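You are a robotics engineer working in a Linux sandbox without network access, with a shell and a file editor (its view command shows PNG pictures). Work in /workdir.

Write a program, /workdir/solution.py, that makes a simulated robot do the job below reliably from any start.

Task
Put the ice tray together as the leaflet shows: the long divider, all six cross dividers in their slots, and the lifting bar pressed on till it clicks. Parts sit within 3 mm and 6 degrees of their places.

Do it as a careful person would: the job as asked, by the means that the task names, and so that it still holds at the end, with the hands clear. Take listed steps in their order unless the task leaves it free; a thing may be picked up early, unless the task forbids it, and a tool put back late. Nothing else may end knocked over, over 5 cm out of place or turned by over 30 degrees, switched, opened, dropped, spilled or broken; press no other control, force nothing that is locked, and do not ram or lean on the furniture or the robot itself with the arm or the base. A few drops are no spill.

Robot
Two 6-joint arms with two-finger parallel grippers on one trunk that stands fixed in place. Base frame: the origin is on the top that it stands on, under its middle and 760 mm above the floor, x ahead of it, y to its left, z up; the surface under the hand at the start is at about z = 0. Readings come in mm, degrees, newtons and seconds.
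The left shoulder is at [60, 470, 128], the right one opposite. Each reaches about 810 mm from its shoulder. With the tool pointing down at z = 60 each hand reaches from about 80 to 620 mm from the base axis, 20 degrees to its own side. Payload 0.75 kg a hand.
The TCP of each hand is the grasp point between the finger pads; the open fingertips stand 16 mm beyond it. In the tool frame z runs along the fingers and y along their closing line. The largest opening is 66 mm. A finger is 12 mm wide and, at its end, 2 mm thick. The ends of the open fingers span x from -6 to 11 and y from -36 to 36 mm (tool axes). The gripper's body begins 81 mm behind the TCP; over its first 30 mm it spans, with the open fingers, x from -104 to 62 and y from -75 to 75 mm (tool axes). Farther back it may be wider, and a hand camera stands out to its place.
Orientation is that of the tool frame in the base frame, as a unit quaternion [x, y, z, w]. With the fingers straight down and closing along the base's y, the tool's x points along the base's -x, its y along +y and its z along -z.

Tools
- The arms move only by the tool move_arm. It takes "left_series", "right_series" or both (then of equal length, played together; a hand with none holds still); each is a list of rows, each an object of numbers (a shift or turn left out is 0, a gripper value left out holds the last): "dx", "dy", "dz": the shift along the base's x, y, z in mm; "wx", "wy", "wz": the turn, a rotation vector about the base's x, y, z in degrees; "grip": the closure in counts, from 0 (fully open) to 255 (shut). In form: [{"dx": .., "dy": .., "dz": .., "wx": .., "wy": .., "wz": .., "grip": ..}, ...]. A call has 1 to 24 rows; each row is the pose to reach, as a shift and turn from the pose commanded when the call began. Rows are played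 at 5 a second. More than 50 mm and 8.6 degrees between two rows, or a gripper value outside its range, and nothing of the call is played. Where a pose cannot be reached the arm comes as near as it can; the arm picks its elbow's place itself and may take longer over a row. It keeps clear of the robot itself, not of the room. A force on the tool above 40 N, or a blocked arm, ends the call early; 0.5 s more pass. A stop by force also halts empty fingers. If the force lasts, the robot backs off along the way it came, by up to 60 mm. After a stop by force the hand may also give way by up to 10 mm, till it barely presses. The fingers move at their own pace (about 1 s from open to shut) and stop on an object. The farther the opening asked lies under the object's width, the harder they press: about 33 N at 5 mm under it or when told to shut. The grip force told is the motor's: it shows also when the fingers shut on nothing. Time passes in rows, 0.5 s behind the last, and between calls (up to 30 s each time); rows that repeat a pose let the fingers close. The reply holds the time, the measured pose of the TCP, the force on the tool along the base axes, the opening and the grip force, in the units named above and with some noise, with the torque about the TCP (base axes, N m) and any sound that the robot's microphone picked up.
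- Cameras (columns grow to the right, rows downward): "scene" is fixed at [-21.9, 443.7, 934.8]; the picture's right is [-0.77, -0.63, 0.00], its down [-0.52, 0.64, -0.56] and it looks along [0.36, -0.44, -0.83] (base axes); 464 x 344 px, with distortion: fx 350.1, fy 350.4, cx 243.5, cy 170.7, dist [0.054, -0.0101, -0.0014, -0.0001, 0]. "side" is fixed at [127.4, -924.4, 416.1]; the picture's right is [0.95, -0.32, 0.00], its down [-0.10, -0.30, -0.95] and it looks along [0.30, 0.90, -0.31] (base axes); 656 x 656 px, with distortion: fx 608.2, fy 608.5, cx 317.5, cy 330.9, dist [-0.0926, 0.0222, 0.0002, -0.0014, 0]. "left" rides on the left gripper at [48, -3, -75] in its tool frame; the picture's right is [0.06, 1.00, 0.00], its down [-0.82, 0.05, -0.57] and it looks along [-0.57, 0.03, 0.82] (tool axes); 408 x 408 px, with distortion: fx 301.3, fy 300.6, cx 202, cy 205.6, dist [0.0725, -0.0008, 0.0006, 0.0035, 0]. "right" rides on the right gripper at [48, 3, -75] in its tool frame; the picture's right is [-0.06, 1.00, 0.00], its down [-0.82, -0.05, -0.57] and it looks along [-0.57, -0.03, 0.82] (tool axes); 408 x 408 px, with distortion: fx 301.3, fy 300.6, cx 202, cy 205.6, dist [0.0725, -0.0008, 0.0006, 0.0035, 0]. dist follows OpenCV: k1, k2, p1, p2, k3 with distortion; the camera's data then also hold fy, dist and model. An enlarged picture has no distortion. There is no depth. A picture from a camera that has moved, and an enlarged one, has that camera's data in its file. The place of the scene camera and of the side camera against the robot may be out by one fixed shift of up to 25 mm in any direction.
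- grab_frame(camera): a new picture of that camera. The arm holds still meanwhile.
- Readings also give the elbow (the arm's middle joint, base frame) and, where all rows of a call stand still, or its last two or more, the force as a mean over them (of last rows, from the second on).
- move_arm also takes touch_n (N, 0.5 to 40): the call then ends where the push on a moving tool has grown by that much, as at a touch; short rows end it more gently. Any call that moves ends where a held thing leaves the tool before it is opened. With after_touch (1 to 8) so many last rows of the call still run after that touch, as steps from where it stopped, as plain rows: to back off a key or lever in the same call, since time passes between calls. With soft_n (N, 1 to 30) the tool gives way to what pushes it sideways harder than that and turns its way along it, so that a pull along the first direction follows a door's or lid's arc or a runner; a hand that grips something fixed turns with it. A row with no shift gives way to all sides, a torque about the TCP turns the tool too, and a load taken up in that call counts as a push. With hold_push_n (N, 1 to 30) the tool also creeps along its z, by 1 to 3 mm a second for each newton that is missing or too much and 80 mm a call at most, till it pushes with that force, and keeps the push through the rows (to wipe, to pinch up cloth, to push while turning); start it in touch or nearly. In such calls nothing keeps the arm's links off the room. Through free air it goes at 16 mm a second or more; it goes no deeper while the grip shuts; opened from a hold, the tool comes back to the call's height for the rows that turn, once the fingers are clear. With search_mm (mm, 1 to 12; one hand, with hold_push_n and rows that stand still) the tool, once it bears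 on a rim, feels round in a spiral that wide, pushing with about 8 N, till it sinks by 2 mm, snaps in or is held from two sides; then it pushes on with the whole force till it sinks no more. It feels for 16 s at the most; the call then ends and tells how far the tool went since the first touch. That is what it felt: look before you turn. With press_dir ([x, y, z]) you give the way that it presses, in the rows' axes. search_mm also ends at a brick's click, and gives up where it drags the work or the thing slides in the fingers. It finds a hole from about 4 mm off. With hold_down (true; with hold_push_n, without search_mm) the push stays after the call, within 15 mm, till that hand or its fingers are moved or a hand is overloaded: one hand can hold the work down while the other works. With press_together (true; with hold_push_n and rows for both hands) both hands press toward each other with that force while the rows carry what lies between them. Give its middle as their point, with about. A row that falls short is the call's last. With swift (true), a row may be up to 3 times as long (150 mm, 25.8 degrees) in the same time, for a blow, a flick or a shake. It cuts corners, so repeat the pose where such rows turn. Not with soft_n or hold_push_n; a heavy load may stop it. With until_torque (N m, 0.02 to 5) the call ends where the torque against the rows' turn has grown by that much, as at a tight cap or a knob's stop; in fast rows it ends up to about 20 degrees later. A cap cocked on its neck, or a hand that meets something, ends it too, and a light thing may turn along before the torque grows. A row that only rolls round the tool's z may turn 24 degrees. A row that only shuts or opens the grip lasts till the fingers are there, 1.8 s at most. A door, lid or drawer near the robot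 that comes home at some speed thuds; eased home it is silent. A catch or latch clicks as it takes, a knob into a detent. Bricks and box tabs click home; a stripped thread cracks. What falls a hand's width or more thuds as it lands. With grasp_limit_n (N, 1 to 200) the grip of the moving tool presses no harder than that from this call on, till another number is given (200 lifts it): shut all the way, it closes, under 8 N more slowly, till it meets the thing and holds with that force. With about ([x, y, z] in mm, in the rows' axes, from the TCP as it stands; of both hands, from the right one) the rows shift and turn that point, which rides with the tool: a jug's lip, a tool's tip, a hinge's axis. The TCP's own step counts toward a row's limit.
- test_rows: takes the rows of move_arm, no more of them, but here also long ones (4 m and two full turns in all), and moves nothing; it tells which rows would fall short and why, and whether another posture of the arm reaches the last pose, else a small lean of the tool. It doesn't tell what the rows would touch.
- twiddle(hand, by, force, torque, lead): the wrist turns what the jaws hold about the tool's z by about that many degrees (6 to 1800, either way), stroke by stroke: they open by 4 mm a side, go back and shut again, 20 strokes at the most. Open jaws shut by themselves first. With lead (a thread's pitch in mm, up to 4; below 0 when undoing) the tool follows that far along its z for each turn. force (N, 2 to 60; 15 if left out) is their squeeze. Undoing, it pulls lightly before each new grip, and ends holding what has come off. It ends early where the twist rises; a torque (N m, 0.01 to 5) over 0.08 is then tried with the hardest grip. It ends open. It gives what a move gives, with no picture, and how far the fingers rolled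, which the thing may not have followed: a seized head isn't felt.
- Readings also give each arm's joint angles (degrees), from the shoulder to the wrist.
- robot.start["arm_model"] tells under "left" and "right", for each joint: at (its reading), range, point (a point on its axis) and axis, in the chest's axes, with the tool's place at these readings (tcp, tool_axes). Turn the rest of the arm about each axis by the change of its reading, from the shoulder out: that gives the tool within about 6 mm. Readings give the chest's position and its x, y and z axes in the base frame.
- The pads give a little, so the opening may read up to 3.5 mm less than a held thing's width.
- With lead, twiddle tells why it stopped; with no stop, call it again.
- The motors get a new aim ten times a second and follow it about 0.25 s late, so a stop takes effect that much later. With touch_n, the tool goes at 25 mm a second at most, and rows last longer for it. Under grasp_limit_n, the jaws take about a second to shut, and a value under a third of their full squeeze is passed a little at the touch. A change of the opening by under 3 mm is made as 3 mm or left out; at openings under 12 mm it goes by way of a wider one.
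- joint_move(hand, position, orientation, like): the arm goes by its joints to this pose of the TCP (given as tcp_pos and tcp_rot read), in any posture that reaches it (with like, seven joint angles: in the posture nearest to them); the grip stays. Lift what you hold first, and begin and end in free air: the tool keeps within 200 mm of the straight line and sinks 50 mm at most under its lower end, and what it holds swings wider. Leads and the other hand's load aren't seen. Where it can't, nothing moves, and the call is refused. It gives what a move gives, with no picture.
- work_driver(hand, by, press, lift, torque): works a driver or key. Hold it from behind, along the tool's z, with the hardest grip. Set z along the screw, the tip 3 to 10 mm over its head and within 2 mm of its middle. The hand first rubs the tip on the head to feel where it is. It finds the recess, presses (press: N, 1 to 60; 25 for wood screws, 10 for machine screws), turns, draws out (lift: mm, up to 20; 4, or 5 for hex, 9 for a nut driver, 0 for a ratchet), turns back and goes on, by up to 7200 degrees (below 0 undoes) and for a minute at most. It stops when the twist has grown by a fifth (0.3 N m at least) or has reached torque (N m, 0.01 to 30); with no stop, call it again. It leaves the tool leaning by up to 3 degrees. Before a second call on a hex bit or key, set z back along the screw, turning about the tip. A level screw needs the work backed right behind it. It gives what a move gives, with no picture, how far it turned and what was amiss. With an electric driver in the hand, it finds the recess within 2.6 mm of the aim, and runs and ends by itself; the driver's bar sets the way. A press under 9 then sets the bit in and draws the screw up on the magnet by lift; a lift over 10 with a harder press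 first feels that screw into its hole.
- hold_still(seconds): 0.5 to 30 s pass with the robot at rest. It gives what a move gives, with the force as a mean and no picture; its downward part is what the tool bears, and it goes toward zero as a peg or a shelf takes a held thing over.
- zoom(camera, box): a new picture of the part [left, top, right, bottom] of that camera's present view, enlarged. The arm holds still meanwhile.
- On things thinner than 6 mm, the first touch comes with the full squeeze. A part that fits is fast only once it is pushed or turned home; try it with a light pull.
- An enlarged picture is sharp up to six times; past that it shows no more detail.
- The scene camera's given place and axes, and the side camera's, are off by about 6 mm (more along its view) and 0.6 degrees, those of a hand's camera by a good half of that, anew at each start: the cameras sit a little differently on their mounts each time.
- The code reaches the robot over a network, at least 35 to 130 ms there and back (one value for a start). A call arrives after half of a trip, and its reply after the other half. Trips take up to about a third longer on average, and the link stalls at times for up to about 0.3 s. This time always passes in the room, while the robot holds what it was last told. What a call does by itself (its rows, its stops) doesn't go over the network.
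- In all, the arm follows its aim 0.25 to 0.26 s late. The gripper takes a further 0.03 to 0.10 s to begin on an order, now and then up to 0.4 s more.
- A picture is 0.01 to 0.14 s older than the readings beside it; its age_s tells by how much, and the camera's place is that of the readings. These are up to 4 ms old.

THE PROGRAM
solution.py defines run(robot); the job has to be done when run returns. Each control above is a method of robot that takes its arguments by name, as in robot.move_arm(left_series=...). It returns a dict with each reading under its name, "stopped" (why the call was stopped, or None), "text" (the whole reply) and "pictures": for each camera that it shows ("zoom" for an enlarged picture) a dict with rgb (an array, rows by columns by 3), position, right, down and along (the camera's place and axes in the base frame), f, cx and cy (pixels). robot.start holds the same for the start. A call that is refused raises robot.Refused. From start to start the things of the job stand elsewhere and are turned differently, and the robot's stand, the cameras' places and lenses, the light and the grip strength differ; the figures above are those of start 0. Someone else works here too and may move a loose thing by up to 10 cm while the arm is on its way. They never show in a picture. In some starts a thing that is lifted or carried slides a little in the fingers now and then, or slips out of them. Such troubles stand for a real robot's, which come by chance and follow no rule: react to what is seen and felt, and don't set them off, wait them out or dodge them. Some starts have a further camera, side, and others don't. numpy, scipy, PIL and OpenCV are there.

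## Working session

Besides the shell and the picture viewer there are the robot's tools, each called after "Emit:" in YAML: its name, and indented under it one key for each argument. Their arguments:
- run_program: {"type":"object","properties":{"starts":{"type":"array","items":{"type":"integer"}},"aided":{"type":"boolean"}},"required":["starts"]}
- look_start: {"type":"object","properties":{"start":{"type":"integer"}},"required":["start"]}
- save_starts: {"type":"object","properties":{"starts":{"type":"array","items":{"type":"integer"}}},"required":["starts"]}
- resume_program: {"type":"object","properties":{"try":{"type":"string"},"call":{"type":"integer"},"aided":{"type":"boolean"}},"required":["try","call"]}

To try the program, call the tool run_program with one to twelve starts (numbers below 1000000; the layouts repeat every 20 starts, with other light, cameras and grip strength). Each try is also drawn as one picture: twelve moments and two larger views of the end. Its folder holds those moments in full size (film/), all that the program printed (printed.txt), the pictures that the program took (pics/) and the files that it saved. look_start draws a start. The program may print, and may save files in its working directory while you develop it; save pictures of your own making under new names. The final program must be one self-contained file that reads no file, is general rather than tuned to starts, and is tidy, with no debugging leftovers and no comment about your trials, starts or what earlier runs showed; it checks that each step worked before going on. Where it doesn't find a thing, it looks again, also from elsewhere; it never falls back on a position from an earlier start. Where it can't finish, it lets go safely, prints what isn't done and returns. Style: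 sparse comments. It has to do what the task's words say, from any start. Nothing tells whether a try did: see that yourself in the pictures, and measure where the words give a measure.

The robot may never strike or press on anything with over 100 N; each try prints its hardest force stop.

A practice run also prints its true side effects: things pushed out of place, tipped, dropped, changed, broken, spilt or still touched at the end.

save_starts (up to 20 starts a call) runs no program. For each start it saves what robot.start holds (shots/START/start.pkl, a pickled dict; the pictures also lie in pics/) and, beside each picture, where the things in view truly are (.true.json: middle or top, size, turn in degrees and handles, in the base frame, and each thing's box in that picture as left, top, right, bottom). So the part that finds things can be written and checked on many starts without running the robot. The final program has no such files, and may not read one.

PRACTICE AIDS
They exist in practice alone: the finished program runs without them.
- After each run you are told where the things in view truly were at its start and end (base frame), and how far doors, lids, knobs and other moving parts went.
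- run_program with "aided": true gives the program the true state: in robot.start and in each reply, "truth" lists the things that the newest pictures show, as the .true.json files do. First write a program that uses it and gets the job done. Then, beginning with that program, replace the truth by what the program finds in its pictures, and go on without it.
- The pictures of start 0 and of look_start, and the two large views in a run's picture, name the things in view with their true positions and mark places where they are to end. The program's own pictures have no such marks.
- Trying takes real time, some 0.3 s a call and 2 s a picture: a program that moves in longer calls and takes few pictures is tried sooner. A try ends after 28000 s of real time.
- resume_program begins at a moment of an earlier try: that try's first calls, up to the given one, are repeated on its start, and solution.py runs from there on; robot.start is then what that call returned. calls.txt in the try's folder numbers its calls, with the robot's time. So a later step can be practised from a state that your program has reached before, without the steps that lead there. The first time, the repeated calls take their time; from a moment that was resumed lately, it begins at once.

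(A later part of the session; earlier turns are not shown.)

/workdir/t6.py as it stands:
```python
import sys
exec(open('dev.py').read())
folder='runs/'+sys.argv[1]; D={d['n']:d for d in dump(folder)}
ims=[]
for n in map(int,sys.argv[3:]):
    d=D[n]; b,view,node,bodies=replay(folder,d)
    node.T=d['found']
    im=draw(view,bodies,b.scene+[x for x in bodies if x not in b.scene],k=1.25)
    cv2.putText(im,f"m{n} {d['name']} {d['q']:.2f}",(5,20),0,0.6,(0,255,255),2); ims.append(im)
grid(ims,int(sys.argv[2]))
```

View /tmp/m.png

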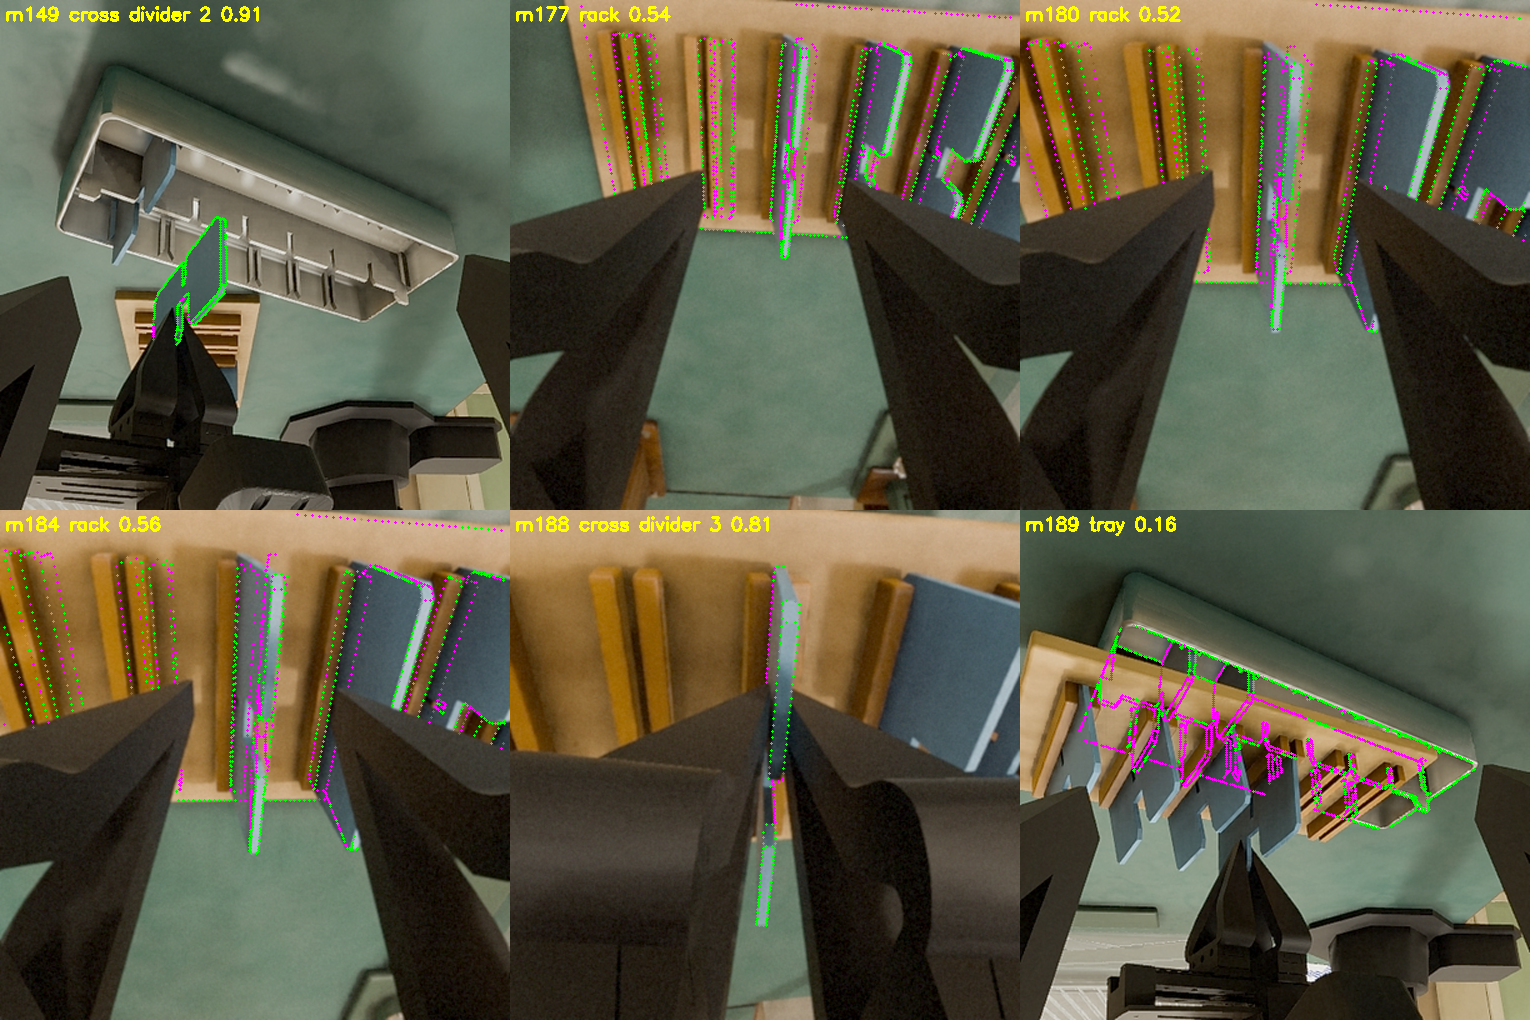

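```bash
cd /workdir && cat dev.py; sed -n 516,606p runs/024_start54/log.txt | cut -c1-150
```

```text
import json,glob,time,pickle
def log(*a): pass
for _f in sorted(glob.glob('/workdir/src/[a-y]_*.py')): exec(compile(open(_f).read(),_f,'exec'))
np.set_printoptions(precision=1,suppress=True,linewidth=200)
class Fake:
    def __init__(s,n): s.start=pickle.load(open(f'/workdir/shots/{n}/start.pkl','rb'))
def things(n):
    out={}
    for f in glob.glob(f'/workdir/shots/{n}/pics/*.true.json'):
        for t in json.load(open(f))['things']:
            out.setdefault(t['name'],{})[tuple(t['centre'])]=t
    return {k:list(v.values()) for k,v in out.items()}
def loadpic(f):
    p=json.load(open(f[:-4]+'.json')); p['rgb']=cv2.imread(f)[...,::-1].copy(); return p
def draw(view,bodies,scene=(),k=2,gamma=0.7):
    im=(255*(view.rgb[...,::-1]/255.)**gamma).astype(np.uint8)
    im=cv2.resize(im,None,fx=k,fy=k,interpolation=cv2.INTER_CUBIC)
    for b in bodies:
        s=Sight(view,b,scene,900)
        if len(s.P)<1: continue
        for p,o in zip(s.pixels()[0],s.borne_out()>.5): cv2.circle(im,tuple(((p+.5)*k-.5).round().astype(int)),1,(0,255,0) if o else (255,0,255),-1)
    return im
def grid(ims,n,f='/tmp/m.png'):
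    h=max(i.shape[0] for i in ims); w=max(i.shape[1] for i in ims)
    W=np.zeros((h*((len(ims)+n-1)//n),w*n,3),np.uint8)
    for i,im in enumerate(ims): W[(i//n)*h:(i//n)*h+im.shape[0],(i%n)*w:(i%n)*w+im.shape[1]]=im
    cv2.imwrite(f,W)
_shapes={}
def shape_of(kind):
    if kind not in _shapes: _shapes[kind]=globals()[kind[0]+'_shape'](*kind[1])
    return _shapes[kind]
def replay(folder,d):
    """-> belief, view, node, bodies"""
    view=View(loadpic(sorted(glob.glob(folder+'/pics/*_zoom.png'),key=lambda f:int(f.split('/')[-1].split('_')[0]))[d['call']]),Node(d['camera']))
    node=Node(d['node'],name=d['name']); b=Belief(); bodies=[]
    for kind,T,rides,own in d['scene']:
        n=Node(inv(d['node'])@T,node,shape_of(kind)) if rides else Node(T,None,shape_of(kind))
        b.scene.append(n)
        if own: bodies.append(n)
    k=b.block(node); b.covariance[k,k]=d['spread']
    return b,view,node,bodies
def zoomview(folder,call,T):
    return View(loadpic(sorted(glob.glob(folder+'/pics/*_zoom.png'),key=lambda f:int(f.split('/')[-1].split('_')[0]))[call]),Node(T))
def dump(folder): return pickle.load(open(folder+'/dump.pkl','rb'))
[534 844.7] > insert lifting bar
[538 849.8] m340 R tray     q=0.88 d=[-1.9  1.5 -1.3 -0.2 -0.3 -0.2] s=[4.8 3.8 4.5 0.6 0.4 0.6] t=1.0
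[538 849.8] m341 L tray     q=0.74 d=[-6.4 -2.  -0.3  0.3  0.1  0.7] s=[3.1 3.1 3.2 0.5 0.4 0.5] t=1.4
[538 849.8] m342 R lifting  q=0.83 d=[ 2.2  3.3  2.9  0.9 -2.4 -0.6] s=[2.5 0.8 5.  0.3 1.6 0.3] t=0.5
[538 849.8] m343 L lifting  q=0.58 d=[ 0.1 -0.1 -0.3 -1.   0.1 -0.2] s=[0.6 0.2 0.7 0.2 0.2 0.1] t=0.4
[538 849.8] error [-5.6 -1.4 46.7  0.3 -2.2 -0.8] [12.4  0.3  7.   0.3 -2.2  0.3]
[545 858.5] m344 R tray     q=0.89 d=[ 0.6 -0.7 -0.3 -0.2 -0.1  0. ] s=[0.7 0.9 0.5 0.1 0.1 0.3] t=0.8
[545 858.5] m345 L tray     q=0.64 d=[-0.8  0.2 -0.2 -0.1 -0.1  0.1] s=[0.8 0.9 0.7 0.2 0.1 0.3] t=1.3
[545 858.5] m346 R lifting  q=0.87 d=[ 1.3  3.8 -2.3  0.6 -0.2 -0.4] s=[1.7 0.6 2.7 0.2 1.6 0.2] t=0.3
[545 858.5] m347 L lifting  q=0.61 d=[ 0.6 -0.2 -0.5 -0.2  0.2 -0.2] s=[0.5 0.2 0.5 0.2 0.2 0.1] t=0.3
[545 858.5] error [-1.3 -0.3 26.6  0.   0.1 -0.4] [12.1  0.3  7.4  0.4 -2.2  0.1]
[549 863.5] m348 R tray     q=0.88 d=[ 0.3 -0.5 -0.4 -0.1 -0.1  0.1] s=[0.6 0.7 0.4 0.1 0.1 0.2] t=1.0
[549 863.5] m349 L tray     q=0.58 d=[-0.5  0.1 -0.5 -0.1  0.  -0.1] s=[0.6 0.6 0.3 0.1 0.1 0.2] t=1.1
[549 863.5] m350 L tray     Wq=0.58 d=[-0.5  0.1 -0.5 -0.1  0.  -0.1] s=[0.6 0.6 0.3 0.1 0.1 0.2] t=1.8
[549 863.5] m351 R lifting  q=0.87 d=[ 2.   4.1 -3.   0.4 -0.1 -0. ] s=[1.6 0.5 2.7 0.2 1.6 0.2] t=0.2
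[549 863.5] m352 L lifting  q=0.58 d=[ 0.5 -0.3 -0.3 -0.3  0.4  0.1] s=[0.3 0.2 0.4 0.2 0.2 0.1] t=0.3
[549 863.5] error [-0.5  0.6 26.8  0.1  0.2  0. ] [12.1  0.2  7.5  0.4 -2.1  0.1]
[552 872.4] m353 R tray     q=0.87 d=[ 0.2 -0.3 -0.8 -0.1 -0.1  0.2] s=[0.6 0.7 0.3 0.1 0.1 0.2] t=0.8
[552 872.4] m354 L tray     q=0.65 d=[-0.5 -0.6 -0.4 -0.4 -0.   0. ] s=[0.7 0.7 0.5 0.1 0.1 0.2] t=1.2
[552 872.4] m355 R lifting  q=0.83 d=[ 2.4  3.9 -4.2  0.2 -0.1 -0.1] s=[1.7 0.5 2.7 0.2 1.6 0.2] t=0.3
[552 872.4] m356 L lifting  q=0.62 d=[ 0.1 -0.3  0.5 -0.5  0.3  0.1] s=[0.4 0.2 0.5 0.2 0.2 0.1] t=0.3
[552 872.4] error [ 0.3 -0.2 10.6 -0.2  0.1  0.1] [12.5  0.1  6.9  0.3 -2.   0.1]
[555 879.6] m357 R tray     q=0.84 d=[-0.1  0.7 -1.  -0.  -0.1  0.3] s=[0.6 0.7 0.3 0.1 0.1 0.2] t=0.8
[555 879.6] m358 L tray     q=0.58 d=[-0.3 -0.7  0.  -0.1 -0.1 -0. ] s=[0.7 0.7 0.4 0.1 0.1 0.2] t=1.4
[555 879.6] m359 L tray     Wq=0.58 d=[-0.3 -0.7  0.  -0.2 -0.1 -0. ] s=[0.7 0.7 0.4 0.1 0.1 0.2] t=2.1
[555 879.6] m360 R lifting  q=0.78 d=[ 2.1  4.  -4.2  0.5 -0.2 -0.3] s=[1.7 0.4 2.7 0.2 1.6 0.2] t=0.3
[555 879.6] m361 L lifting  q=0.59 d=[ 0.2 -0.2  0.5 -0.6  0.3  0.1] s=[0.4 0.2 0.5 0.2 0.2 0.1] t=0.3
[555 879.6] error [-0.3  0.2  2.2 -0.2 -0.  -0.1] [12.5  0.1  6.8  0.2 -2.   0.1]
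[558 885.7] m362 R tray     q=0.84 d=[-0.4 -0.1 -1.3  0.1 -0.1  0.1] s=[0.6 0.7 0.3 0.1 0.  0.2] t=0.9
[558 885.7] m363 L tray     q=0.58 d=[-0.  -0.6  0.3 -0.4 -0.2 -0.1] s=[0.6 0.6 0.2 0.1 0.1 0.2] t=1.2
[558 885.7] m364 L tray     Wq=0.58 d=[-0.  -0.6  0.2 -0.4 -0.1 -0.1] s=[0.6 0.6 0.2 0.1 0.1 0.2] t=2.1
[558 885.7] m365 R lifting  q=0.76 d=[ 2.5  4.3 -4.2  0.4 -0.4 -0.4] s=[1.6 0.4 2.6 0.2 1.6 0.2] t=0.3
[558 885.7] m366 L lifting  q=0.60 d=[ 0.1 -0.   0.3 -0.3  0.4  0.1] s=[0.3 0.2 0.4 0.2 0.2 0.1] t=0.3
[558 885.7] error [-0.2  0.2  1.8 -0.3 -0.2 -0.2] [12.5  0.1  6.7  0.2 -2.2 -0.1]
[558 885.7] > press left
[559 891.7] press 10 [-0.5  3.5 13.9] 1.1 
[560 892.7] FORCE left [-1.   4.7 23. ] [244.2  19.1  61.4]
[560 892.7] press 15 [-1.   4.7 23. ] 1.3 
[561 893.7] FORCE left [-0.9  6.5 28. ] [244.4  18.2  61.3]
[561 893.7] press 20 [-0.9  6.5 28. ] 1.3 
[562 894.7] FORCE left [-2.4  7.4 32.2] [244.6  17.4  61.1]
[562 894.7] press 25 [-2.4  7.4 32.2] 1.5 
[563 895.9] > release lifting bar
[568 904.1] m367 R tray     q=0.64 d=[-1.5  2.1 -1.8  0.2 -0.1 -0. ] s=[0.6 0.6 0.2 0.1 0.  0.2] t=2.0
[568 904.1] m368 R lifting  q=0.12 d=[ 0.5  0.5  0.   0.3 -0.5  0.2] s=[0.5 0.6 2.  1.  1.  0.3] t=0.3
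[568 904.1] m369 L tray     q=0.18 d=[-1.   1.6  0.1  0.1  0.  -0.2] s=[1.4 1.3 1.3 0.2 0.2 0.3] t=1.9
[568 904.1] m370 L tray     Wq=0.17 d=[-1.2  0.8 -1.2  0.1  0.2 -0. ] s=[1.4 1.3 1.3 0.2 0.2 0.3] t=3.1
[568 904.1] m371 L lifting  q=0.18 d=[-0.2 -4.4  4.9  0.5  0.2 -1.6] s=[1.4 1.4 2.4 1.  1.  0.4] t=0.2
[568 904.1] seated (False, array([0., 0., 0., 0., 0., 0.]))
[568 904.1] TROUBLE the lifting bar is not in its place
[568 904.1] > withdraw
[571 917.1] > recover lifting bar 
[572 917.1] m372 L tray     q=0.13 d=[-2.8 -8.2 -5.8 -0.9 -0.  -0.2] s=[3.1 3.2 4.4 0.5 0.4 0.5] t=2.2
[572 917.1] m373 L tray     Wq=0.32 d=[  7.6 -35.7   0.8  -0.2   0.6 -15.5] s=[3.1 3.2 4.4 0.5 0.4 0.5] t=3.3
[572 917.1] > find tray 
[573 925.5] SOUND heard: thud
[575 926.3] m374 L tray     q=0.57 d=[ 4.2 -2.6 -0.   0.2  0.4 -0.8] s=[8.2 8.5 3.8 0.5 0.5 3.1] t=1.4
[575 926.3] m375 L tray     q=0.33 d=[-44.3  -1.1   1.4   0.5   0.1  -1. ] s=[8.2 8.2 3.  0.5 0.5 3.1] t=0.9
[575 926.3] m376 L tray     q=0.52 d=[-8.3 -1.9  0.9  0.5  0.2 -1. ] s=[8.2 8.4 3.5 0.5 0.5 3.1] t=0.8
[578 931.5] m377 L tray     q=0.57 d=[ 3.8 -2.9 -0.2  0.2  0.4 -0.9] s=[8.2 8.5 3.8 0.5 0.5 3.1] t=1.1
[578 931.5] m378 L tray     q=0.26 d=[-10.9  -1.9   1.3  -0.2   0.2  -0.8] s=[8.2 8.2 3.  0.5 0.5 3.1] t=0.5
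[578 931.5] m379 L tray     q=0.38 d=[-6.9 -2.8  1.3  0.1 -0.1 -0.9] s=[8.2 8.3 3.2 0.5 0.5 3.1] t=0.7
[581 937.0] m380 R tray     q=0.48 d=[  1.9 -17.8  -4.1   0.5  -0.4  -4.4] s=[7.8 7.6 3.6 0.5 0.3 3. ] t=1.2
[581 937.0] m381 R tray     q=0.31 d=[  2.2 -16.2  -4.2   0.3  -0.1  -9.4] s=[7.8 7.6 3.6 0.5 0.3 3. ] t=0.9
[581 937.0] m382 R tray     q=0.28 d=[ 27.6 -15.3  -4.3   0.2  -0.1  -9.3] s=[7.8 7.6 3.7 0.5 0.3 3. ] t=1.2
[584 943.5] m383 L tray     q=0.32 d=[-43.2   3.6   3.3   0.9   0.2   4.1] s=[8.7 8.4 3.7 0.5 0.7 3.1] t=1.4
[584 943.5] m384 L tray     q=0.37 d=[-14.3   3.9   3.1   0.6   0.    4.3] s=[8.7 8.5 3.9 0.5 0.7 3.1] t=0.7
[584 943.5] m385 L tray     q=0.59 d=[-2.   1.  -0.4 -0.   0.5 -0.4] s=[8.7 8.8 4.7 0.5 0.6 3.1] t=0.9
[587 951.0] m386 R tray     q=0.69 d=[25.  -6.  -4.1  0.7 -0.1  0.5] s=[8.6 8.3 4.7 0.6 0.4 3. ] t=1.1
[587 951.0] m387 R tray     q=0.70 d=[-1.9 -7.6 -4.2  0.6 -0.   0.4] s=[8.6 8.3 4.7 0.6 0.4 3. ] t=0.6
[587 951.0] m388 R tray     q=0.48 d=[19.6 -8.  -4.2  0.5  0.1  0.4] s=[8.6 8.3 4.6 0.6 0.4 3. ] t=0.8
[589 957.4] m389 L tray     q=0.64 d=[-7.2  0.2  1.4 -0.4  0.7 -0.8] s=[6.7 5.4 6.8 0.6 0.8 0.8] t=2.2
[589 957.4] > slide_tray 
[595 970.4] m390 R tray     q=0.56 d=[ 4.4 -2.2  0.  -0.5 -0.2  0.6] s=[3.7 3.  3.4 0.5 0.4 0.5] t=2.1
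[595 970.4] m391 R tray     Wq=0.58 d=[ 4.5 -2.2 -0.  -0.5 -0.1  0.6] s=[3.7 3.  3.4 0.5 0.4 0.5] t=2.3
[595 970.4] m392 L tray     q=0.58 d=[ 1.3 -0.1  0.3  0.2 -0.2 -0.1] s=[2.6 2.8 3.2 0.4 0.5 0.5] t=1.5
[595 970.4] m393 L tray     Wq=0.58 d=[ 1.2 -0.1  0.2  0.3 -0.2 -0.1] s=[2.6 2.8 3.2 0.4 0.5 0.5] t=2.5
[598 980.3] m394 R tray     q=0.57 d=[ 0.2 -0.4 -1.3 -0.1 -0.1  0.1] s=[0.8 0.8 0.5 0.1 0.1 0.3] t=2.0
[598 980.3] m395 R tray     Wq=0.57 d=[ 0.1 -0.4 -1.4 -0.1 -0.1  0.1] s=[0.8 0.8 0.5 0.1 0.1 0.3] t=2.3
[598 980.3] m396 L tray     q=0.58 d=[ 0.8 -0.4  0.5  0.4 -0.1 -0.1] s=[0.8 0.8 0.6 0.2 0.1 0.3] t=1.1
[598 980.3] m397 L tray     Wq=0.58 d=[ 0.8 -0.4  0.5  0.4 -0.1 -0.1] s=[0.8 0.8 0.6 0.2 0.1 0.3] t=1.8
[602 992.1] gap 2.6 3 33.2
[603 993.4] behind [ 1. -1.  0.] [ 3.3 -3.9 -2.3]
[607 997.8] m398 L tray     q=0.61 d=[ 0.   1.1 -0.1 -0.2 -0.3 -0.5] s=[4.6 4.5 1.8 0.3 0.3 3. ] t=1.5
[607 997.8] m399 L tray     Wq=0.61 d=[ 0.   1.1 -0.1 -0.2 -0.3 -0.5] s=[4.6 4.5 1.8 0.3 0.3 3. ] t=1.9
[608 997.8] m400 R tray     q=0.50 d=[ 1.1  0.6 -2.6  0.1 -0.3  0.3] s=[1.4 1.4 0.6 0.1 0.1 0.4] t=1.8
[608 997.8] m401 R tray     Wq=0.51 d=[ 1.   0.7 -2.6  0.  -0.3  0.3] s=[1.4 1.4 0.6 0.1 0.1 0.4] t=2.2
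[608 997.8] > find board 
[611 1010.7] m402 R board    q=0.77 d=[-0.4  1.4  4.8 -0.2  0.1 -0.6] s=[7.8 7.6 2.2 0.4 0.4 3. ] t=0.4
[611 1010.7] m403 R board    q=0.95 d=[ 0.2 -1.3  4.9  0.2 -0.3 -0.6] s=[7.8 7.6 2.2 0.4 0.4 3. ] t=0.2
[611 1010.7] > locate lifting bar
```

```bash
cd /workdir && python3 t6.py 024_start54 3 346 365 366 368 371 374
```

```text
(no output)
```

View /tmp/m.png

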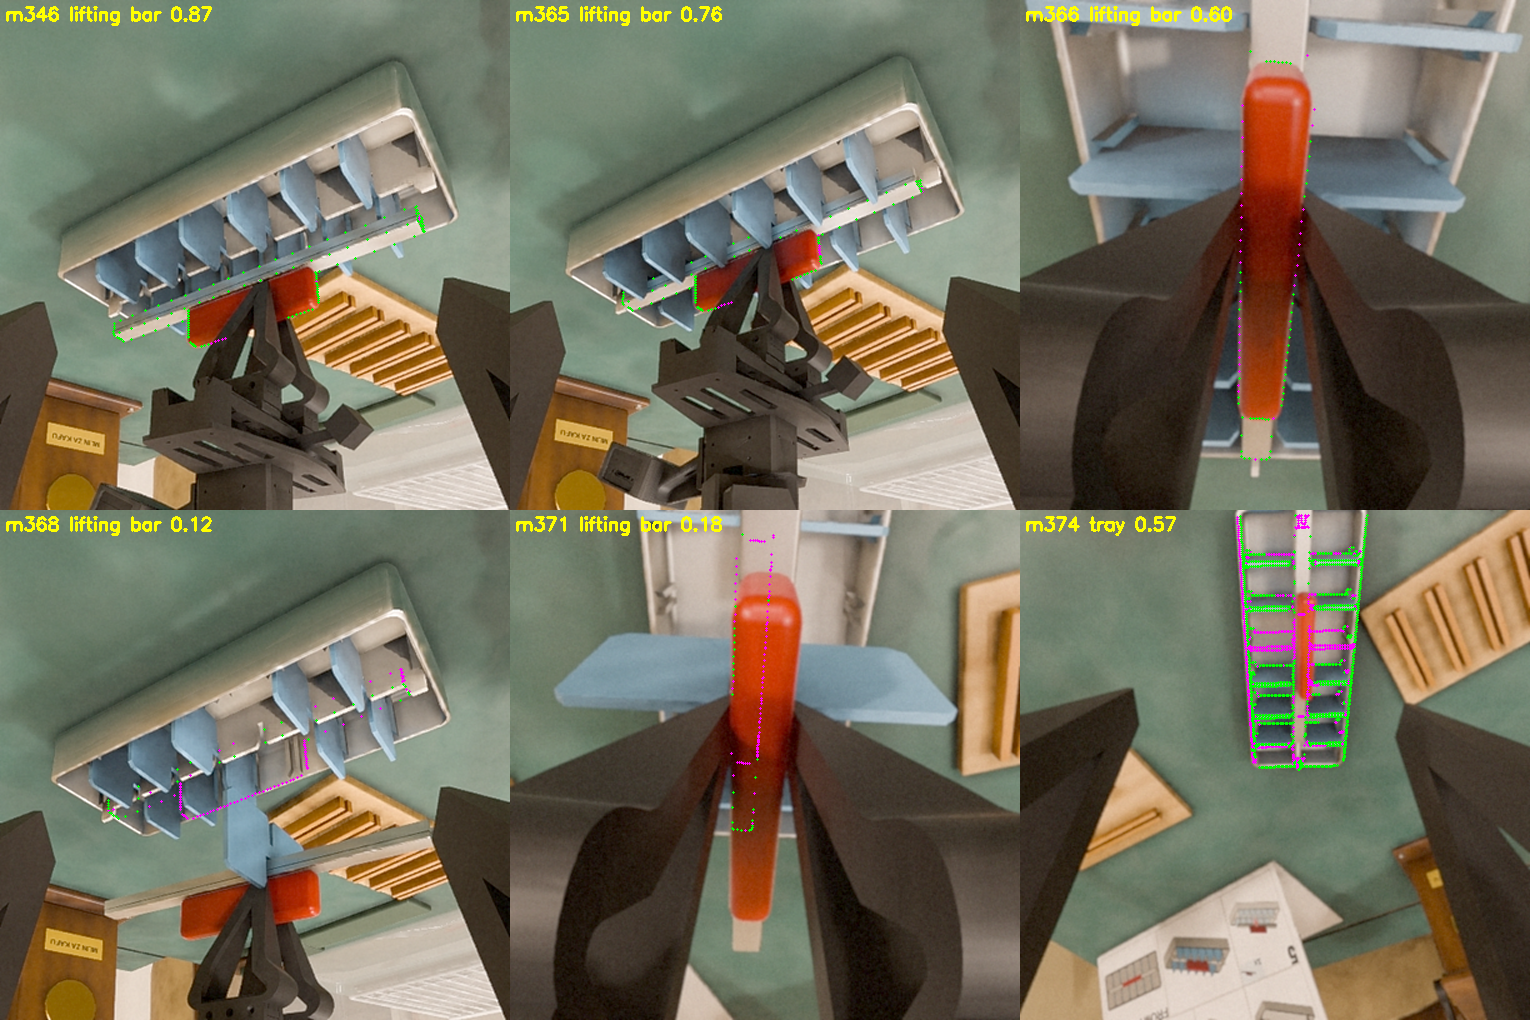

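```bash
cd /workdir/runs/024_start57 && grep -n -v " m[0-9][0-9][0-9] " log.txt | cut -c1-170 | awk '/INJECT drop/{c++} c>=4' | grep -v "at grasp" | head -70
```

```text
418:[417 675.0] INJECT drop at [ 260.7 -168.1  138.3]
419:[418 679.8] STOPPED move_arm injected drop
420:[418 679.8] SOUND heard: thud
421:[418 679.8] TROUBLE the right arm was stopped (injected drop)
422:[418 679.8] > withdraw
423:[422 685.3] > recover lifting bar 
425:[423 685.3] > find board 
428:[426 691.6] > locate lifting bar
437:[435 710.9] inspect [np.float64(0.49), np.float64(0.49), np.float64(0.88), np.float64(0.41), np.float64(0.88)] (array([ 241.9, -152.8,    7.2]), array([-7.6,  6.5, -0
438:[435 710.9] > pick lifting bar
439:[435 710.9] grasp ('right', 1, array([-30.8, -13. ,  18. ]), 3.1, array([ 64.,  10., 120.,  -0.,  50.,  19.])) ('right', 1, array([-37.2, -13. ,  18. ]), 3.1, array([
447:[447 732.8] gap 34.9 36 32.7
449:[450 735.6] in hand [ 0.1 -0.3  0.   1.5 -0.4 -0.8]
450:[450 735.6] > hand_over lifting bar
452:[452 739.3] in hand [-0.2 -0.1 -0.   1.  -0.5 -1.3]
457:[464 754.4] gap 10.9 12.0 32.8
459:[469 762.4] in hand [-2.6 -0.  -0.   0.4 -0.3 -0.2]
460:[469 762.4] > insert lifting bar
465:[473 767.5] error [ 2.9  3.6 46.1  0.2 -0.1 -0.2] [-0.2  0.   6.2  0.3 -0.7 -0.1]
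470:[478 773.6] error [ 3.3  0.2 24.  -0.4 -0.4 -0.1] [ 2.9 -0.1  5.  -0.2 -1.  -0.2]
475:[481 777.5] error [ 0.3  0.4 25.2  0.1 -0.2  0.2] [ 3.2 -0.1  4.7 -0.2 -1.2 -0.2]
481:[484 785.4] error [ 0.6 -2.1 19.1 -0.6 -0.3  0. ] [ 2.6 -0.1  4.6  0.1 -1.1 -0.1]
482:[484 785.4] TROUBLE the lifting bar caught on its way in
483:[484 785.4] > withdraw
484:[485 792.6] > recover lifting bar 
486:[486 792.6] > insert lifting bar
491:[490 796.1] error [-1.4 -0.4 42.3 -0.1  0.4  0.3] [ 0.3 -0.   5.9  0.1 -0.8  0. ]
496:[495 802.0] error [ 1.2 -0.6 24.6  0.4 -0.  -0. ] [ 1.6 -0.   4.9  0.5 -0.9  0.1]
501:[502 809.7] error [-0.5 -2.3 27.6 -0.6  0.2  0.1] [ 0.6  0.   5.2  0.6 -0.8  0.2]
506:[509 817.5] error [ 1.4 -1.1 26.4 -0.  -0.2 -0. ] [ 1.4  0.   4.9  0.8 -0.9  0.2]
511:[512 825.4] error [ 0.2 -1.4 19.2 -0.6  0.  -0.3] [ 1.4  0.1  4.8  0.9 -1.   0.2]
512:[512 825.4] TROUBLE the lifting bar caught on its way in
513:[512 825.4] > withdraw
514:[513 830.2] > recover lifting bar 
516:[514 830.2] > set_down lifting bar
517:[519 846.8] > find board 
520:[522 851.1] > locate lifting bar
529:[530 869.1] inspect [np.float64(0.85), np.float64(0.47), np.float64(0.68), np.float64(0.42), np.float64(0.34)] (array([179. , 177.9,   0.5]), array([ 0.3,  0.1, 10. ]
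530:[530 869.1] > pick lifting bar
531:[530 869.1] grasp ('left', 0, array([-3.2,  0. , 35. ]), 21.9, array([ 68.,   5., 124.,   1.,  49., -28.])) ('left', 0, array([ 3.2,  0. , 35. ]), 21.9, array([ 67., 
539:[543 892.5] gap 10.9 12.0 32.6
541:[546 895.4] in hand [-3.   0.4  0.9  0.6  1.3  0.2]
542:[546 895.4] > insert lifting bar
547:[551 901.7] error [ 1.5 -2.9 36.3 -1.  -0.6 -0.1] [-2.3  0.1 -4.1 -0.   0.4  0.2]
552:[558 911.6] error [ 1.   0.8 25.4  0.2 -0.3 -0.2] [-0.4 -0.  -5.1 -0.1 -0.1  0.1]
557:[563 917.9] error [-1.2 -0.7 26.7  0.1  0.2 -0. ] [-1.4 -0.1 -5.   0.3  0.1  0.1]
562:[568 924.5] error [ 0.4  0.2 25.4 -0.2 -0.  -0.1] [-0.7 -0.1 -5.6  0.  -0.   0. ]
567:[571 931.9] error [-1.4 -0.3 18.6 -0.4  0.2  0. ] [-1.5 -0.1 -5.4  0.3  0.2  0.1]
568:[571 931.9] TROUBLE the lifting bar caught on its way in
569:[571 931.9] > withdraw
570:[572 937.3] > recover lifting bar 
572:[573 937.3] > insert lifting bar
577:[581 945.1] error [-2.6 -2.1 46.6 -0.8  0.3  0.1] [-2.7 -0.1 -4.4  0.1  0.4  0.2]
582:[584 949.1] error [ 1.6 -0.4 24.8  0.  -0.3 -0.3] [-0.9 -0.1 -5.1  0.1  0.   0.1]
587:[587 953.1] error [-1.1 -0.3 26.8  0.2  0.3  0.1] [-1.6 -0.1 -4.9  0.4  0.2  0.1]
592:[590 961.2] error [-0.9 -0.5 19.1 -0.3 -0.1 -0.1] [-2.  -0.1 -4.8  0.7  0.3  0.2]
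593:[590 961.2] TROUBLE the lifting bar caught on its way in
594:[590 961.2] > withdraw
595:[591 966.0] > recover lifting bar 
597:[592 966.0] > insert lifting bar
602:[598 971.9] error [-1.1  0.  42.2  0.1 -0.   0.3] [-2.3 -0.  -4.3  0.9  0.4  0.2]
607:[604 979.5] error [ 0.1 -0.  26.3  0.  -0.  -0.1] [-2.2 -0.  -4.6  1.   0.3  0.2]
612:[607 987.2] error [-0.5 -0.8 19.5 -0.5  0.   0. ] [-2.1 -0.  -4.8  1.   0.3  0.1]
613:[607 987.2] TROUBLE the lifting bar caught on its way in
614:[607 987.2] > withdraw
615:[608 992.0] > recover lifting bar 
617:[609 992.0] > set_down lifting bar
618:[614 1008.8] > find board 
621:[617 1013.0] > locate lifting bar
630:[625 1030.7] inspect [np.float64(0.84), np.float64(0.47), np.float64(0.66), np.float64(0.41), np.float64(0.35)] (array([177.8, 181.7,  -0.1]), array([ 0.3,  0.1, 10. 
```

```bash
cd /workdir/runs/024_start44 && grep -n -v " m[0-9][0-9][0-9] " log.txt | cut -c1-190 | sed 's/np.float64//g; s/array//g' | awk '/INJECT drop/{c++} c>=1 && c<=2' | grep -v "at grasp\|error\|withdraw\|> find\|> recover" | head -90
```

```text
35:[ 54  77.8] INJECT drop at [ 299.  -171.1  129.2]
36:[ 55  82.3] STOPPED move_arm injected drop
37:[ 55  82.3] TROUBLE the right arm was stopped (injected drop)
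48:[ 63  93.9] > locate long divider
58:[ 71 113.7] inspect [(0.44), (0.41), (0.36), (0.38), (0.41)] (([ 261.8, -232. ,   14.2]), ([-2.4,  0.5,  9.7]))
66:[ 77 138.0] inspect [(0.7), (0.5), (0.64), (0.61), (0.56)] (([ 249.2, -273.8,  -26.5]), ([-2.9, -0. ,  9.6]))
67:[ 77 138.0] > pick long divider
68:[ 77 138.0] TROUBLE the long divider is out of reach
79:[ 83 160.2] > locate long divider
88:[ 91 178.8] inspect [(0.39), (0.55), (0.62), (0.85), (0.59)] (([ 236. , -284.7,    5.4]), ([9.9, 0.1, 1.7]))
89:[ 91 178.8] > pick long divider
90:[ 91 178.8] grasp ('right', 3, ([102.2,  14.5,  17. ]), 1.9, ([ 64.,   9., 123., -16.,  44., -19.])) ('right', 3, ([95.8, 14.5, 17. ]), 1.9, ([ 63.,   8., 124., -16., 
98:[104 209.7] FORCE right [-1.6 -1.1 20.4] [ 255.5 -178.1   29.8]
99:[105 210.7] FORCE right [-2.4  0.5 16.9] [ 255.6 -177.9   29.9]
100:[109 215.0] FORCE right [-3.7 -4.9 21.1] [ 256.8 -175.9   29.5]
102:[110 216.4] FORCE right [ 4.2 -0.3 20.9] [ 262.5 -175.7   27.3]
103:[111 217.5] FORCE right [ 3.7 -0.9 22.3] [ 262.4 -175.6   27.2]
104:[111 217.5] gap 9.5 34 33.0
105:[111 217.5] TROUBLE the right hand did not get the grip it meant
107:[112 218.5] FORCE right [-1.6 -0.3 18.8] [ 257.4 -173.8   26.7]
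113:[119 231.4] > locate long divider
120:[126 244.1] inspect [(0.23), (0.28), (0.21)] (([ 317.7, -284.7,   23.8]), ([-0.3, -0.1, 10. ]))
128:[131 259.4] inspect [(0.36), (0.62), (0.43), (0.77), (0.49)] (([ 229.4, -304.2,    4.8]), ([9.7, 0.4, 2.5]))
129:[131 259.4] > pick long divider
130:[131 259.4] grasp ('right', 4, ([118.2,  14.5,  21. ]), 2.1, ([ 66.,   7., 126., -22.,  42., -13.])) ('right', 3, ([102.2,  14.5,  17. ]), 2.1, ([ 65.,   4., 130., -2
134:[134 275.5] TROUBLE the long divider is not where it was
141:[140 288.4] > locate long divider
148:[147 301.5] inspect [(0.24), (0.28), (0.22)] (([ 315.9, -282.5,   22.2]), ([-0.4, -0.3, 10. ]))
156:[152 317.4] inspect [(0.41), (0.79), (0.58), (0.84), (0.63)] (([ 227.2, -301.3,    4.7]), ([9.7, 0.5, 2.2]))
157:[152 317.4] > pick long divider
158:[152 317.4] grasp ('right', 3, ([102.2,  14.5,  17. ]), 1.8, ([ 64.,   5., 129., -20.,  42., -16.])) ('right', 4, ([118.2,  14.5,  21. ]), 1.8, ([ 65.,   7., 125., -2
168:[162 344.6] TROUBLE the long divider is not where it was
175:[168 357.8] > locate long divider
182:[175 370.4] inspect [(0.2), (0.28), (0.27)] (([ 313. , -283.1,   23.7]), ([-0.4, -0.2, 10. ]))
190:[180 385.6] inspect [(0.35), (0.5), (0.5), (0.76), (0.65)] (([ 225.3, -301.2,    5.1]), ([9.8, 0.6, 2. ]))
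191:[180 385.6] > pick long divider
192:[180 385.6] grasp ('right', 4, ([118.2,  14.5,  21. ]), 1.8, ([ 64.,   7., 125., -18.,  43., -18.])) ('right', 3, ([95.8, 14.5, 17. ]), 1.9, ([ 62.,   4., 130., -18.,
196:[183 400.5] TROUBLE the long divider is not where it was
203:[189 413.2] > locate long divider
210:[196 425.8] inspect [(0.19), (0.27), (0.23)] (([ 311.9, -280.4,   22.4]), ([-0.3, -0.5, 10. ]))
218:[201 440.6] inspect [(0.39), (0.78), (0.51), (0.81), (0.64)] (([ 221.9, -277. ,    4.2]), ([9.9, 0.7, 1.5]))
219:[201 440.6] > pick long divider
220:[201 440.6] grasp ('right', 4, ([111.8,  14.5,  21. ]), 1.9, ([ 64.,  10., 121., -14.,  45., 159.])) ('right', 4, ([118.2,  14.5,  21. ]), 1.9, ([ 64.,  11., 120., -1
227:[216 468.2] FORCE right [-2.  -3.8 22.9] [ 255.7 -167.    25.2]
229:[217 469.6] FORCE right [-1.5 -0.9 21.4] [ 253.9 -162.4   26.8]
230:[218 470.6] FORCE right [-1.8 -0.7 23.8] [ 253.9 -162.4   26.7]
231:[218 470.6] gap 0.0 42 25.2
232:[218 470.6] TROUBLE the right hand did not get the grip it meant
234:[219 471.7] FORCE right [-2.3  1.9 23.4] [ 252.4 -162.    26. ]
240:[227 489.4] > locate long divider
249:[235 505.6] inspect [(0.37), (0.47), (0.67), (0.38), (0.69)] (([ 267. , -130.1,    9.6]), ([-9.6, -2.8, -0. ]))
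250:[235 505.6] > pick long divider
251:[235 505.6] grasp ('right', 1, ([ 37.2, -14.5,  17. ]), 8.1, ([ 64.,  23., 100.,  -6.,  60., -38.])) ('right', 1, ([-30.8, -14.5,  17. ]), 3.7, ([ 57.,  15., 111.,  -
262:[254 539.3] gap 32.7 34 32.9
264:[257 542.2] in hand [ 1.2 -1.3 -0.  -0.  -0.2 -1.3]
265:[257 542.2] > hand_over long divider
267:[259 547.6] in hand [ 1.1 -1.4 -0.  -0.2 -0.2 -1.4]
272:[276 571.0] gap 1.9 3.0 32.4
274:[281 579.6] in hand [ 0.3 -0.1 -2.8  0.   1.6  0.3]
275:[281 579.6] > insert long divider
303:[301 611.9] > release long divider
308:[306 617.4] seated (True, ([ 0.1, -0.1, -0.4,  0.1,  0.2,  0. ]))
309:[306 617.4] > pick cross divider 1
310:[306 617.4] grasp ('left', 0, ([16. , -0. , 41.7]), 13.4, ([ 53.,  15., 105.,  -3.,  63.,  47.])) ('left', 0, ([-16. ,   0. ,  41.7]), 13.4, ([  50.,   19.,  100.,   
318:[322 637.4] gap 2.3 3.0 32.9
320:[325 640.2] in hand [-1.4 -0.2  1.6 -0.5  0.1  0.2]
321:[325 640.2] > insert cross divider 1
322:[325 640.2] INJECT drop at [296.5 169.3 140.2]
323:[326 643.7] STOPPED move_arm injected drop
324:[326 643.7] TROUBLE the left arm was stopped (injected drop)
330:[334 655.0] > locate cross divider 1
337:[341 670.9] inspect [(0.22), (0.18), (0.21)] (([321.7, 159.3,  12.4]), ([0.2, 1.1, 9.9]))
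345:[346 684.7] inspect [(0.73), (0.54), (0.83), (0.62), (0.77)] (([299.8, 112. ,   0.2]), ([-0.1,  8.9,  4.5]))
346:[346 684.7] > pick cross divider 1
347:[346 684.7] grasp ('left', 4, ([-29.8, -14.5,  23.9]), -1.3, ([ 65.,  34.,  84., -14.,  90.,  64.])) ('left', 4, ([-36.2, -14.5,  23.9]), -1.3, ([  66.,   34.,   85.,
350:[353 705.1] FORCE left [ 0.1 -5.9 23.8] [267.9 118.4  60.9]
351:[353 705.1] TROUBLE the left hand met something
353:[354 706.6] FORCE left [-2.   1.4 28.9] [269.  122.5  62.6]
358:[360 718.1] > locate cross divider 1
365:[368 734.5] inspect [(0.24), (0.18), (0.21)] (([321.9, 160.6,   1.1]), ([ 0.2,  0.7, 10. ]))
373:[373 748.7] inspect [(0.46), (0.53), (0.88), (0.63), (0.81)] (([299.2, 114.5,   0.8]), ([-0.1,  9. ,  4.3]))
374:[373 748.7] > pick cross divider 1
375:[373 748.7] grasp ('left', 4, ([ 36.2, -14.5,  23.9]), -0.7, ([ 58.,  39.,  75., -16.,  92.,  57.])) ('left', 4, ([ 29.8, -14.5,  23.9]), -0.7, ([  59.,   38.,   76.,
385:[389 776.5] gap 46.7 47.7 32.2
387:[392 779.5] in hand [ 1.5  0.6 -0.1  0.3  0.1  0.7]
388:[392 779.5] > hand_over cross divider 1
389:[393 784.3] STOPPED move_arm stopped in row 16 (left hand): the held thing left the tool; the commanded pose is now the measured one
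390:[393 784.3] TROUBLE the left arm was stopped (stopped in row 16 (left hand): the held thing left the tool; the commanded pose is now the measured one)
396:[401 795.9] > locate cross divider 1
405:[409 813.3] inspect [(0.3), (0.4), (0.33), (0.67), (0.33)] (([281.9,  98.7,  22.7]), ([ 9.8, -2. ,  0. ]))
```

```bash
cd /workdir && sed -n 470,481p runs/024_start57/log.txt | cut -c1-150;  sed -n 562,567p runs/024_start57/log.txt | cut -c1-150; sed -n 91,97p runs/024_start44/log.txt | cut -c1-150; sed -n 131,133p runs/024_start44/log.txt | cut -c1-150;  sed -n 159,167p runs/024_start44/log.txt | cut -c1-150;
```

```text
[478 773.6] error [ 3.3  0.2 24.  -0.4 -0.4 -0.1] [ 2.9 -0.1  5.  -0.2 -1.  -0.2]
[481 777.5] m313 R tray     q=0.81 d=[ 0.3  0.3  0.4 -0.1 -0.1  0.1] s=[0.7 0.7 0.4 0.1 0.1 0.2] t=1.1
[481 777.5] m314 L tray     q=0.74 d=[-0.  -0.3  0.   0.6  0.1 -0.1] s=[0.7 0.7 0.5 0.1 0.1 0.2] t=1.5
[481 777.5] m315 R lifting  q=0.88 d=[ 0.8  1.8 -1.2  0.6 -0.  -0. ] s=[1.7 0.4 2.7 0.2 1.6 0.2] t=0.3
[481 777.5] m316 L lifting  q=0.56 d=[ 2.5 -0.1  1.9 -0.7 -0.3  0. ] s=[0.5 0.2 0.4 0.2 0.2 0.1] t=0.3
[481 777.5] error [ 0.3  0.4 25.2  0.1 -0.2  0.2] [ 3.2 -0.1  4.7 -0.2 -1.2 -0.2]
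[484 785.4] m317 R tray     q=0.84 d=[ 0.2 -0.4  0.3 -0.2 -0.   0.1] s=[0.6 0.7 0.3 0.1 0.1 0.2] t=1.0
[484 785.4] m318 L tray     q=0.60 d=[-0.6  0.1 -0.4  0.1  0.6 -0.1] s=[0.7 0.7 0.5 0.1 0.1 0.2] t=1.0
[484 785.4] m319 L tray     Wq=0.60 d=[-0.5  0.  -0.4  0.1  0.6 -0.1] s=[0.7 0.7 0.5 0.1 0.1 0.2] t=2.1
[484 785.4] m320 R lifting  q=0.89 d=[ 1.   2.  -1.8  0.6  0.3  0.2] s=[1.7 0.4 2.7 0.2 1.6 0.2] t=0.3
[484 785.4] m321 L lifting  q=0.66 d=[ 0.1 -0.   0.8  0.1 -0.4  0.3] s=[0.5 0.2 0.4 0.2 0.2 0.1] t=0.3
[484 785.4] error [ 0.6 -2.1 19.1 -0.6 -0.3  0. ] [ 2.6 -0.1  4.6  0.1 -1.1 -0.1]
[568 924.5] error [ 0.4  0.2 25.4 -0.2 -0.  -0.1] [-0.7 -0.1 -5.6  0.  -0.   0. ]
[571 931.9] m377 R tray     q=0.81 d=[-0.1 -0.6 -0.8 -0.3  0.1  0.2] s=[0.6 0.6 0.3 0.1 0.1 0.2] t=0.9
[571 931.9] m378 L tray     q=0.67 d=[ 0.5  0.8  0.   0.6  0.1 -0.2] s=[0.7 0.7 0.5 0.1 0.1 0.2] t=1.3
[571 931.9] m379 R lifting  q=0.87 d=[ 0.6  1.8 -1.7  0.7  0.2  0.2] s=[1.7 0.4 2.7 0.2 1.6 0.2] t=0.4
[571 931.9] m380 L lifting  q=0.63 d=[-0.3 -0.   0.8  0.2  0.   0.1] s=[0.4 0.2 0.4 0.2 0.2 0.1] t=0.3
[571 931.9] error [-1.4 -0.3 18.6 -0.4  0.2  0. ] [-1.5 -0.1 -5.4  0.3  0.2  0.1]
[ 94 196.8] m059 R board    q=0.59 d=[ 1.8  2.9  0.2 -0.3 -0.3 -0.2] s=[2.6 2.1 1.7 0.3 0.5 0.4] t=0.3
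[ 94 196.8] m060 R board    Wq=0.58 d=[ 0.2  5.9 -4.1  0.  -0.4 -0.4] s=[2.6 2.1 1.7 0.3 0.5 0.4] t=0.3
[ 94 196.8] m061 R long div q=0.86 d=[-0.3  0.1 -0.2  4.4 -0.7  0.1] s=[3.  2.2 3.  3.  1.6 1. ] t=0.3
[ 96 200.6] m062 R board    q=0.70 d=[ 0.4 -0.1  0.5  0.3  0.5 -0.3] s=[1.  1.  1.  0.2 0.2 0.3] t=0.2
[ 96 200.6] m063 R long div q=0.80 d=[ 0.3 -0.6  1.5  3.1  0.2  0.5] s=[1.1 2.  0.5 1.  0.2 1. ] t=0.3
[102 206.8] m064 R board    q=0.74 d=[-0.1  0.1  0.2  0.3 -0.  -0. ] s=[0.7 0.7 0.6 0.2 0.2 0.3] t=0.2
[102 206.8] m065 R long div q=0.86 d=[-0.1 -0.1  0.1  0.8  0.   0.3] s=[1.  1.7 0.4 0.6 0.1 0.8] t=0.3
[134 275.5] m082 R board    q=0.78 d=[ 2.7  1.5  1.5 -0.2 -0.3 -0.1] s=[2.6 2.  1.7 0.3 0.5 0.4] t=0.3
[134 275.5] m083 R long div q=0.35 d=[  2.9  -4.9  -2.  -10.2  -1.4  -0.9] s=[2.8 2.1 2.7 3.  1.6 1. ] t=0.5
[134 275.5] m084 R long div Wq=0.47 d=[12.7  0.9  1.   4.6 -0.2  2.9] s=[2.8 2.1 2.7 3.  1.6 1. ] t=0.5
[157 337.7] m101 R board    q=0.77 d=[ 1.3  1.5 -0.5  0.  -0.3 -0.3] s=[2.7 2.  1.8 0.3 0.5 0.5] t=0.4
[157 337.7] m102 R long div q=0.96 d=[ 5.9  1.4 -0.1  3.7 -0.1  0.7] s=[2.9 2.1 2.9 3.  1.7 1. ] t=0.2
[159 341.1] m103 R board    q=0.38 d=[-0.6 -1.8 -2.7  0.8  1.2 -1.1] s=[1.1 0.9 0.8 0.2 0.2 0.3] t=0.3
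[159 341.1] m104 R board    Wq=0.43 d=[ 0.7 -3.8  0.1  0.4 -0.  -2. ] s=[1.1 0.9 0.8 0.2 0.2 0.3] t=0.4
[159 341.1] m105 R long div q=0.90 d=[-0.6 -2.5  1.6  0.  -0.1 -0.7] s=[1.3 2.1 0.8 1.1 0.2 1. ] t=0.3
[162 344.6] m106 R board    q=0.51 d=[-0.1 -1.1  0.7  0.   0.7  0. ] s=[1.1 0.9 0.7 0.1 0.2 0.3] t=0.3
[162 344.6] m107 R board    Wq=0.59 d=[ 0.  -1.1  0.6  0.1  0.8  0. ] s=[1.1 0.9 0.7 0.1 0.2 0.3] t=0.3
[162 344.6] m108 R long div q=0.26 d=[-2.1  3.1  0.7  1.2 -0.1  1.3] s=[1.1 1.7 0.4 1.1 0.1 0.9] t=0.3
[162 344.6] m109 R long div Wq=0.32 d=[-0.1  2.   0.6 -3.8 -0.1  1.2] s=[1.1 1.7 0.4 1.1 0.1 0.9] t=0.4
```

```bash
cd /workdir && python3 t6.py 024_start57 3 313 317 320 321 379 380; cp /tmp/m.png /tmp/a.png;  python3 t6.py 024_start44 3 61 63 65 83 105 108
```

```text
(no output)
```

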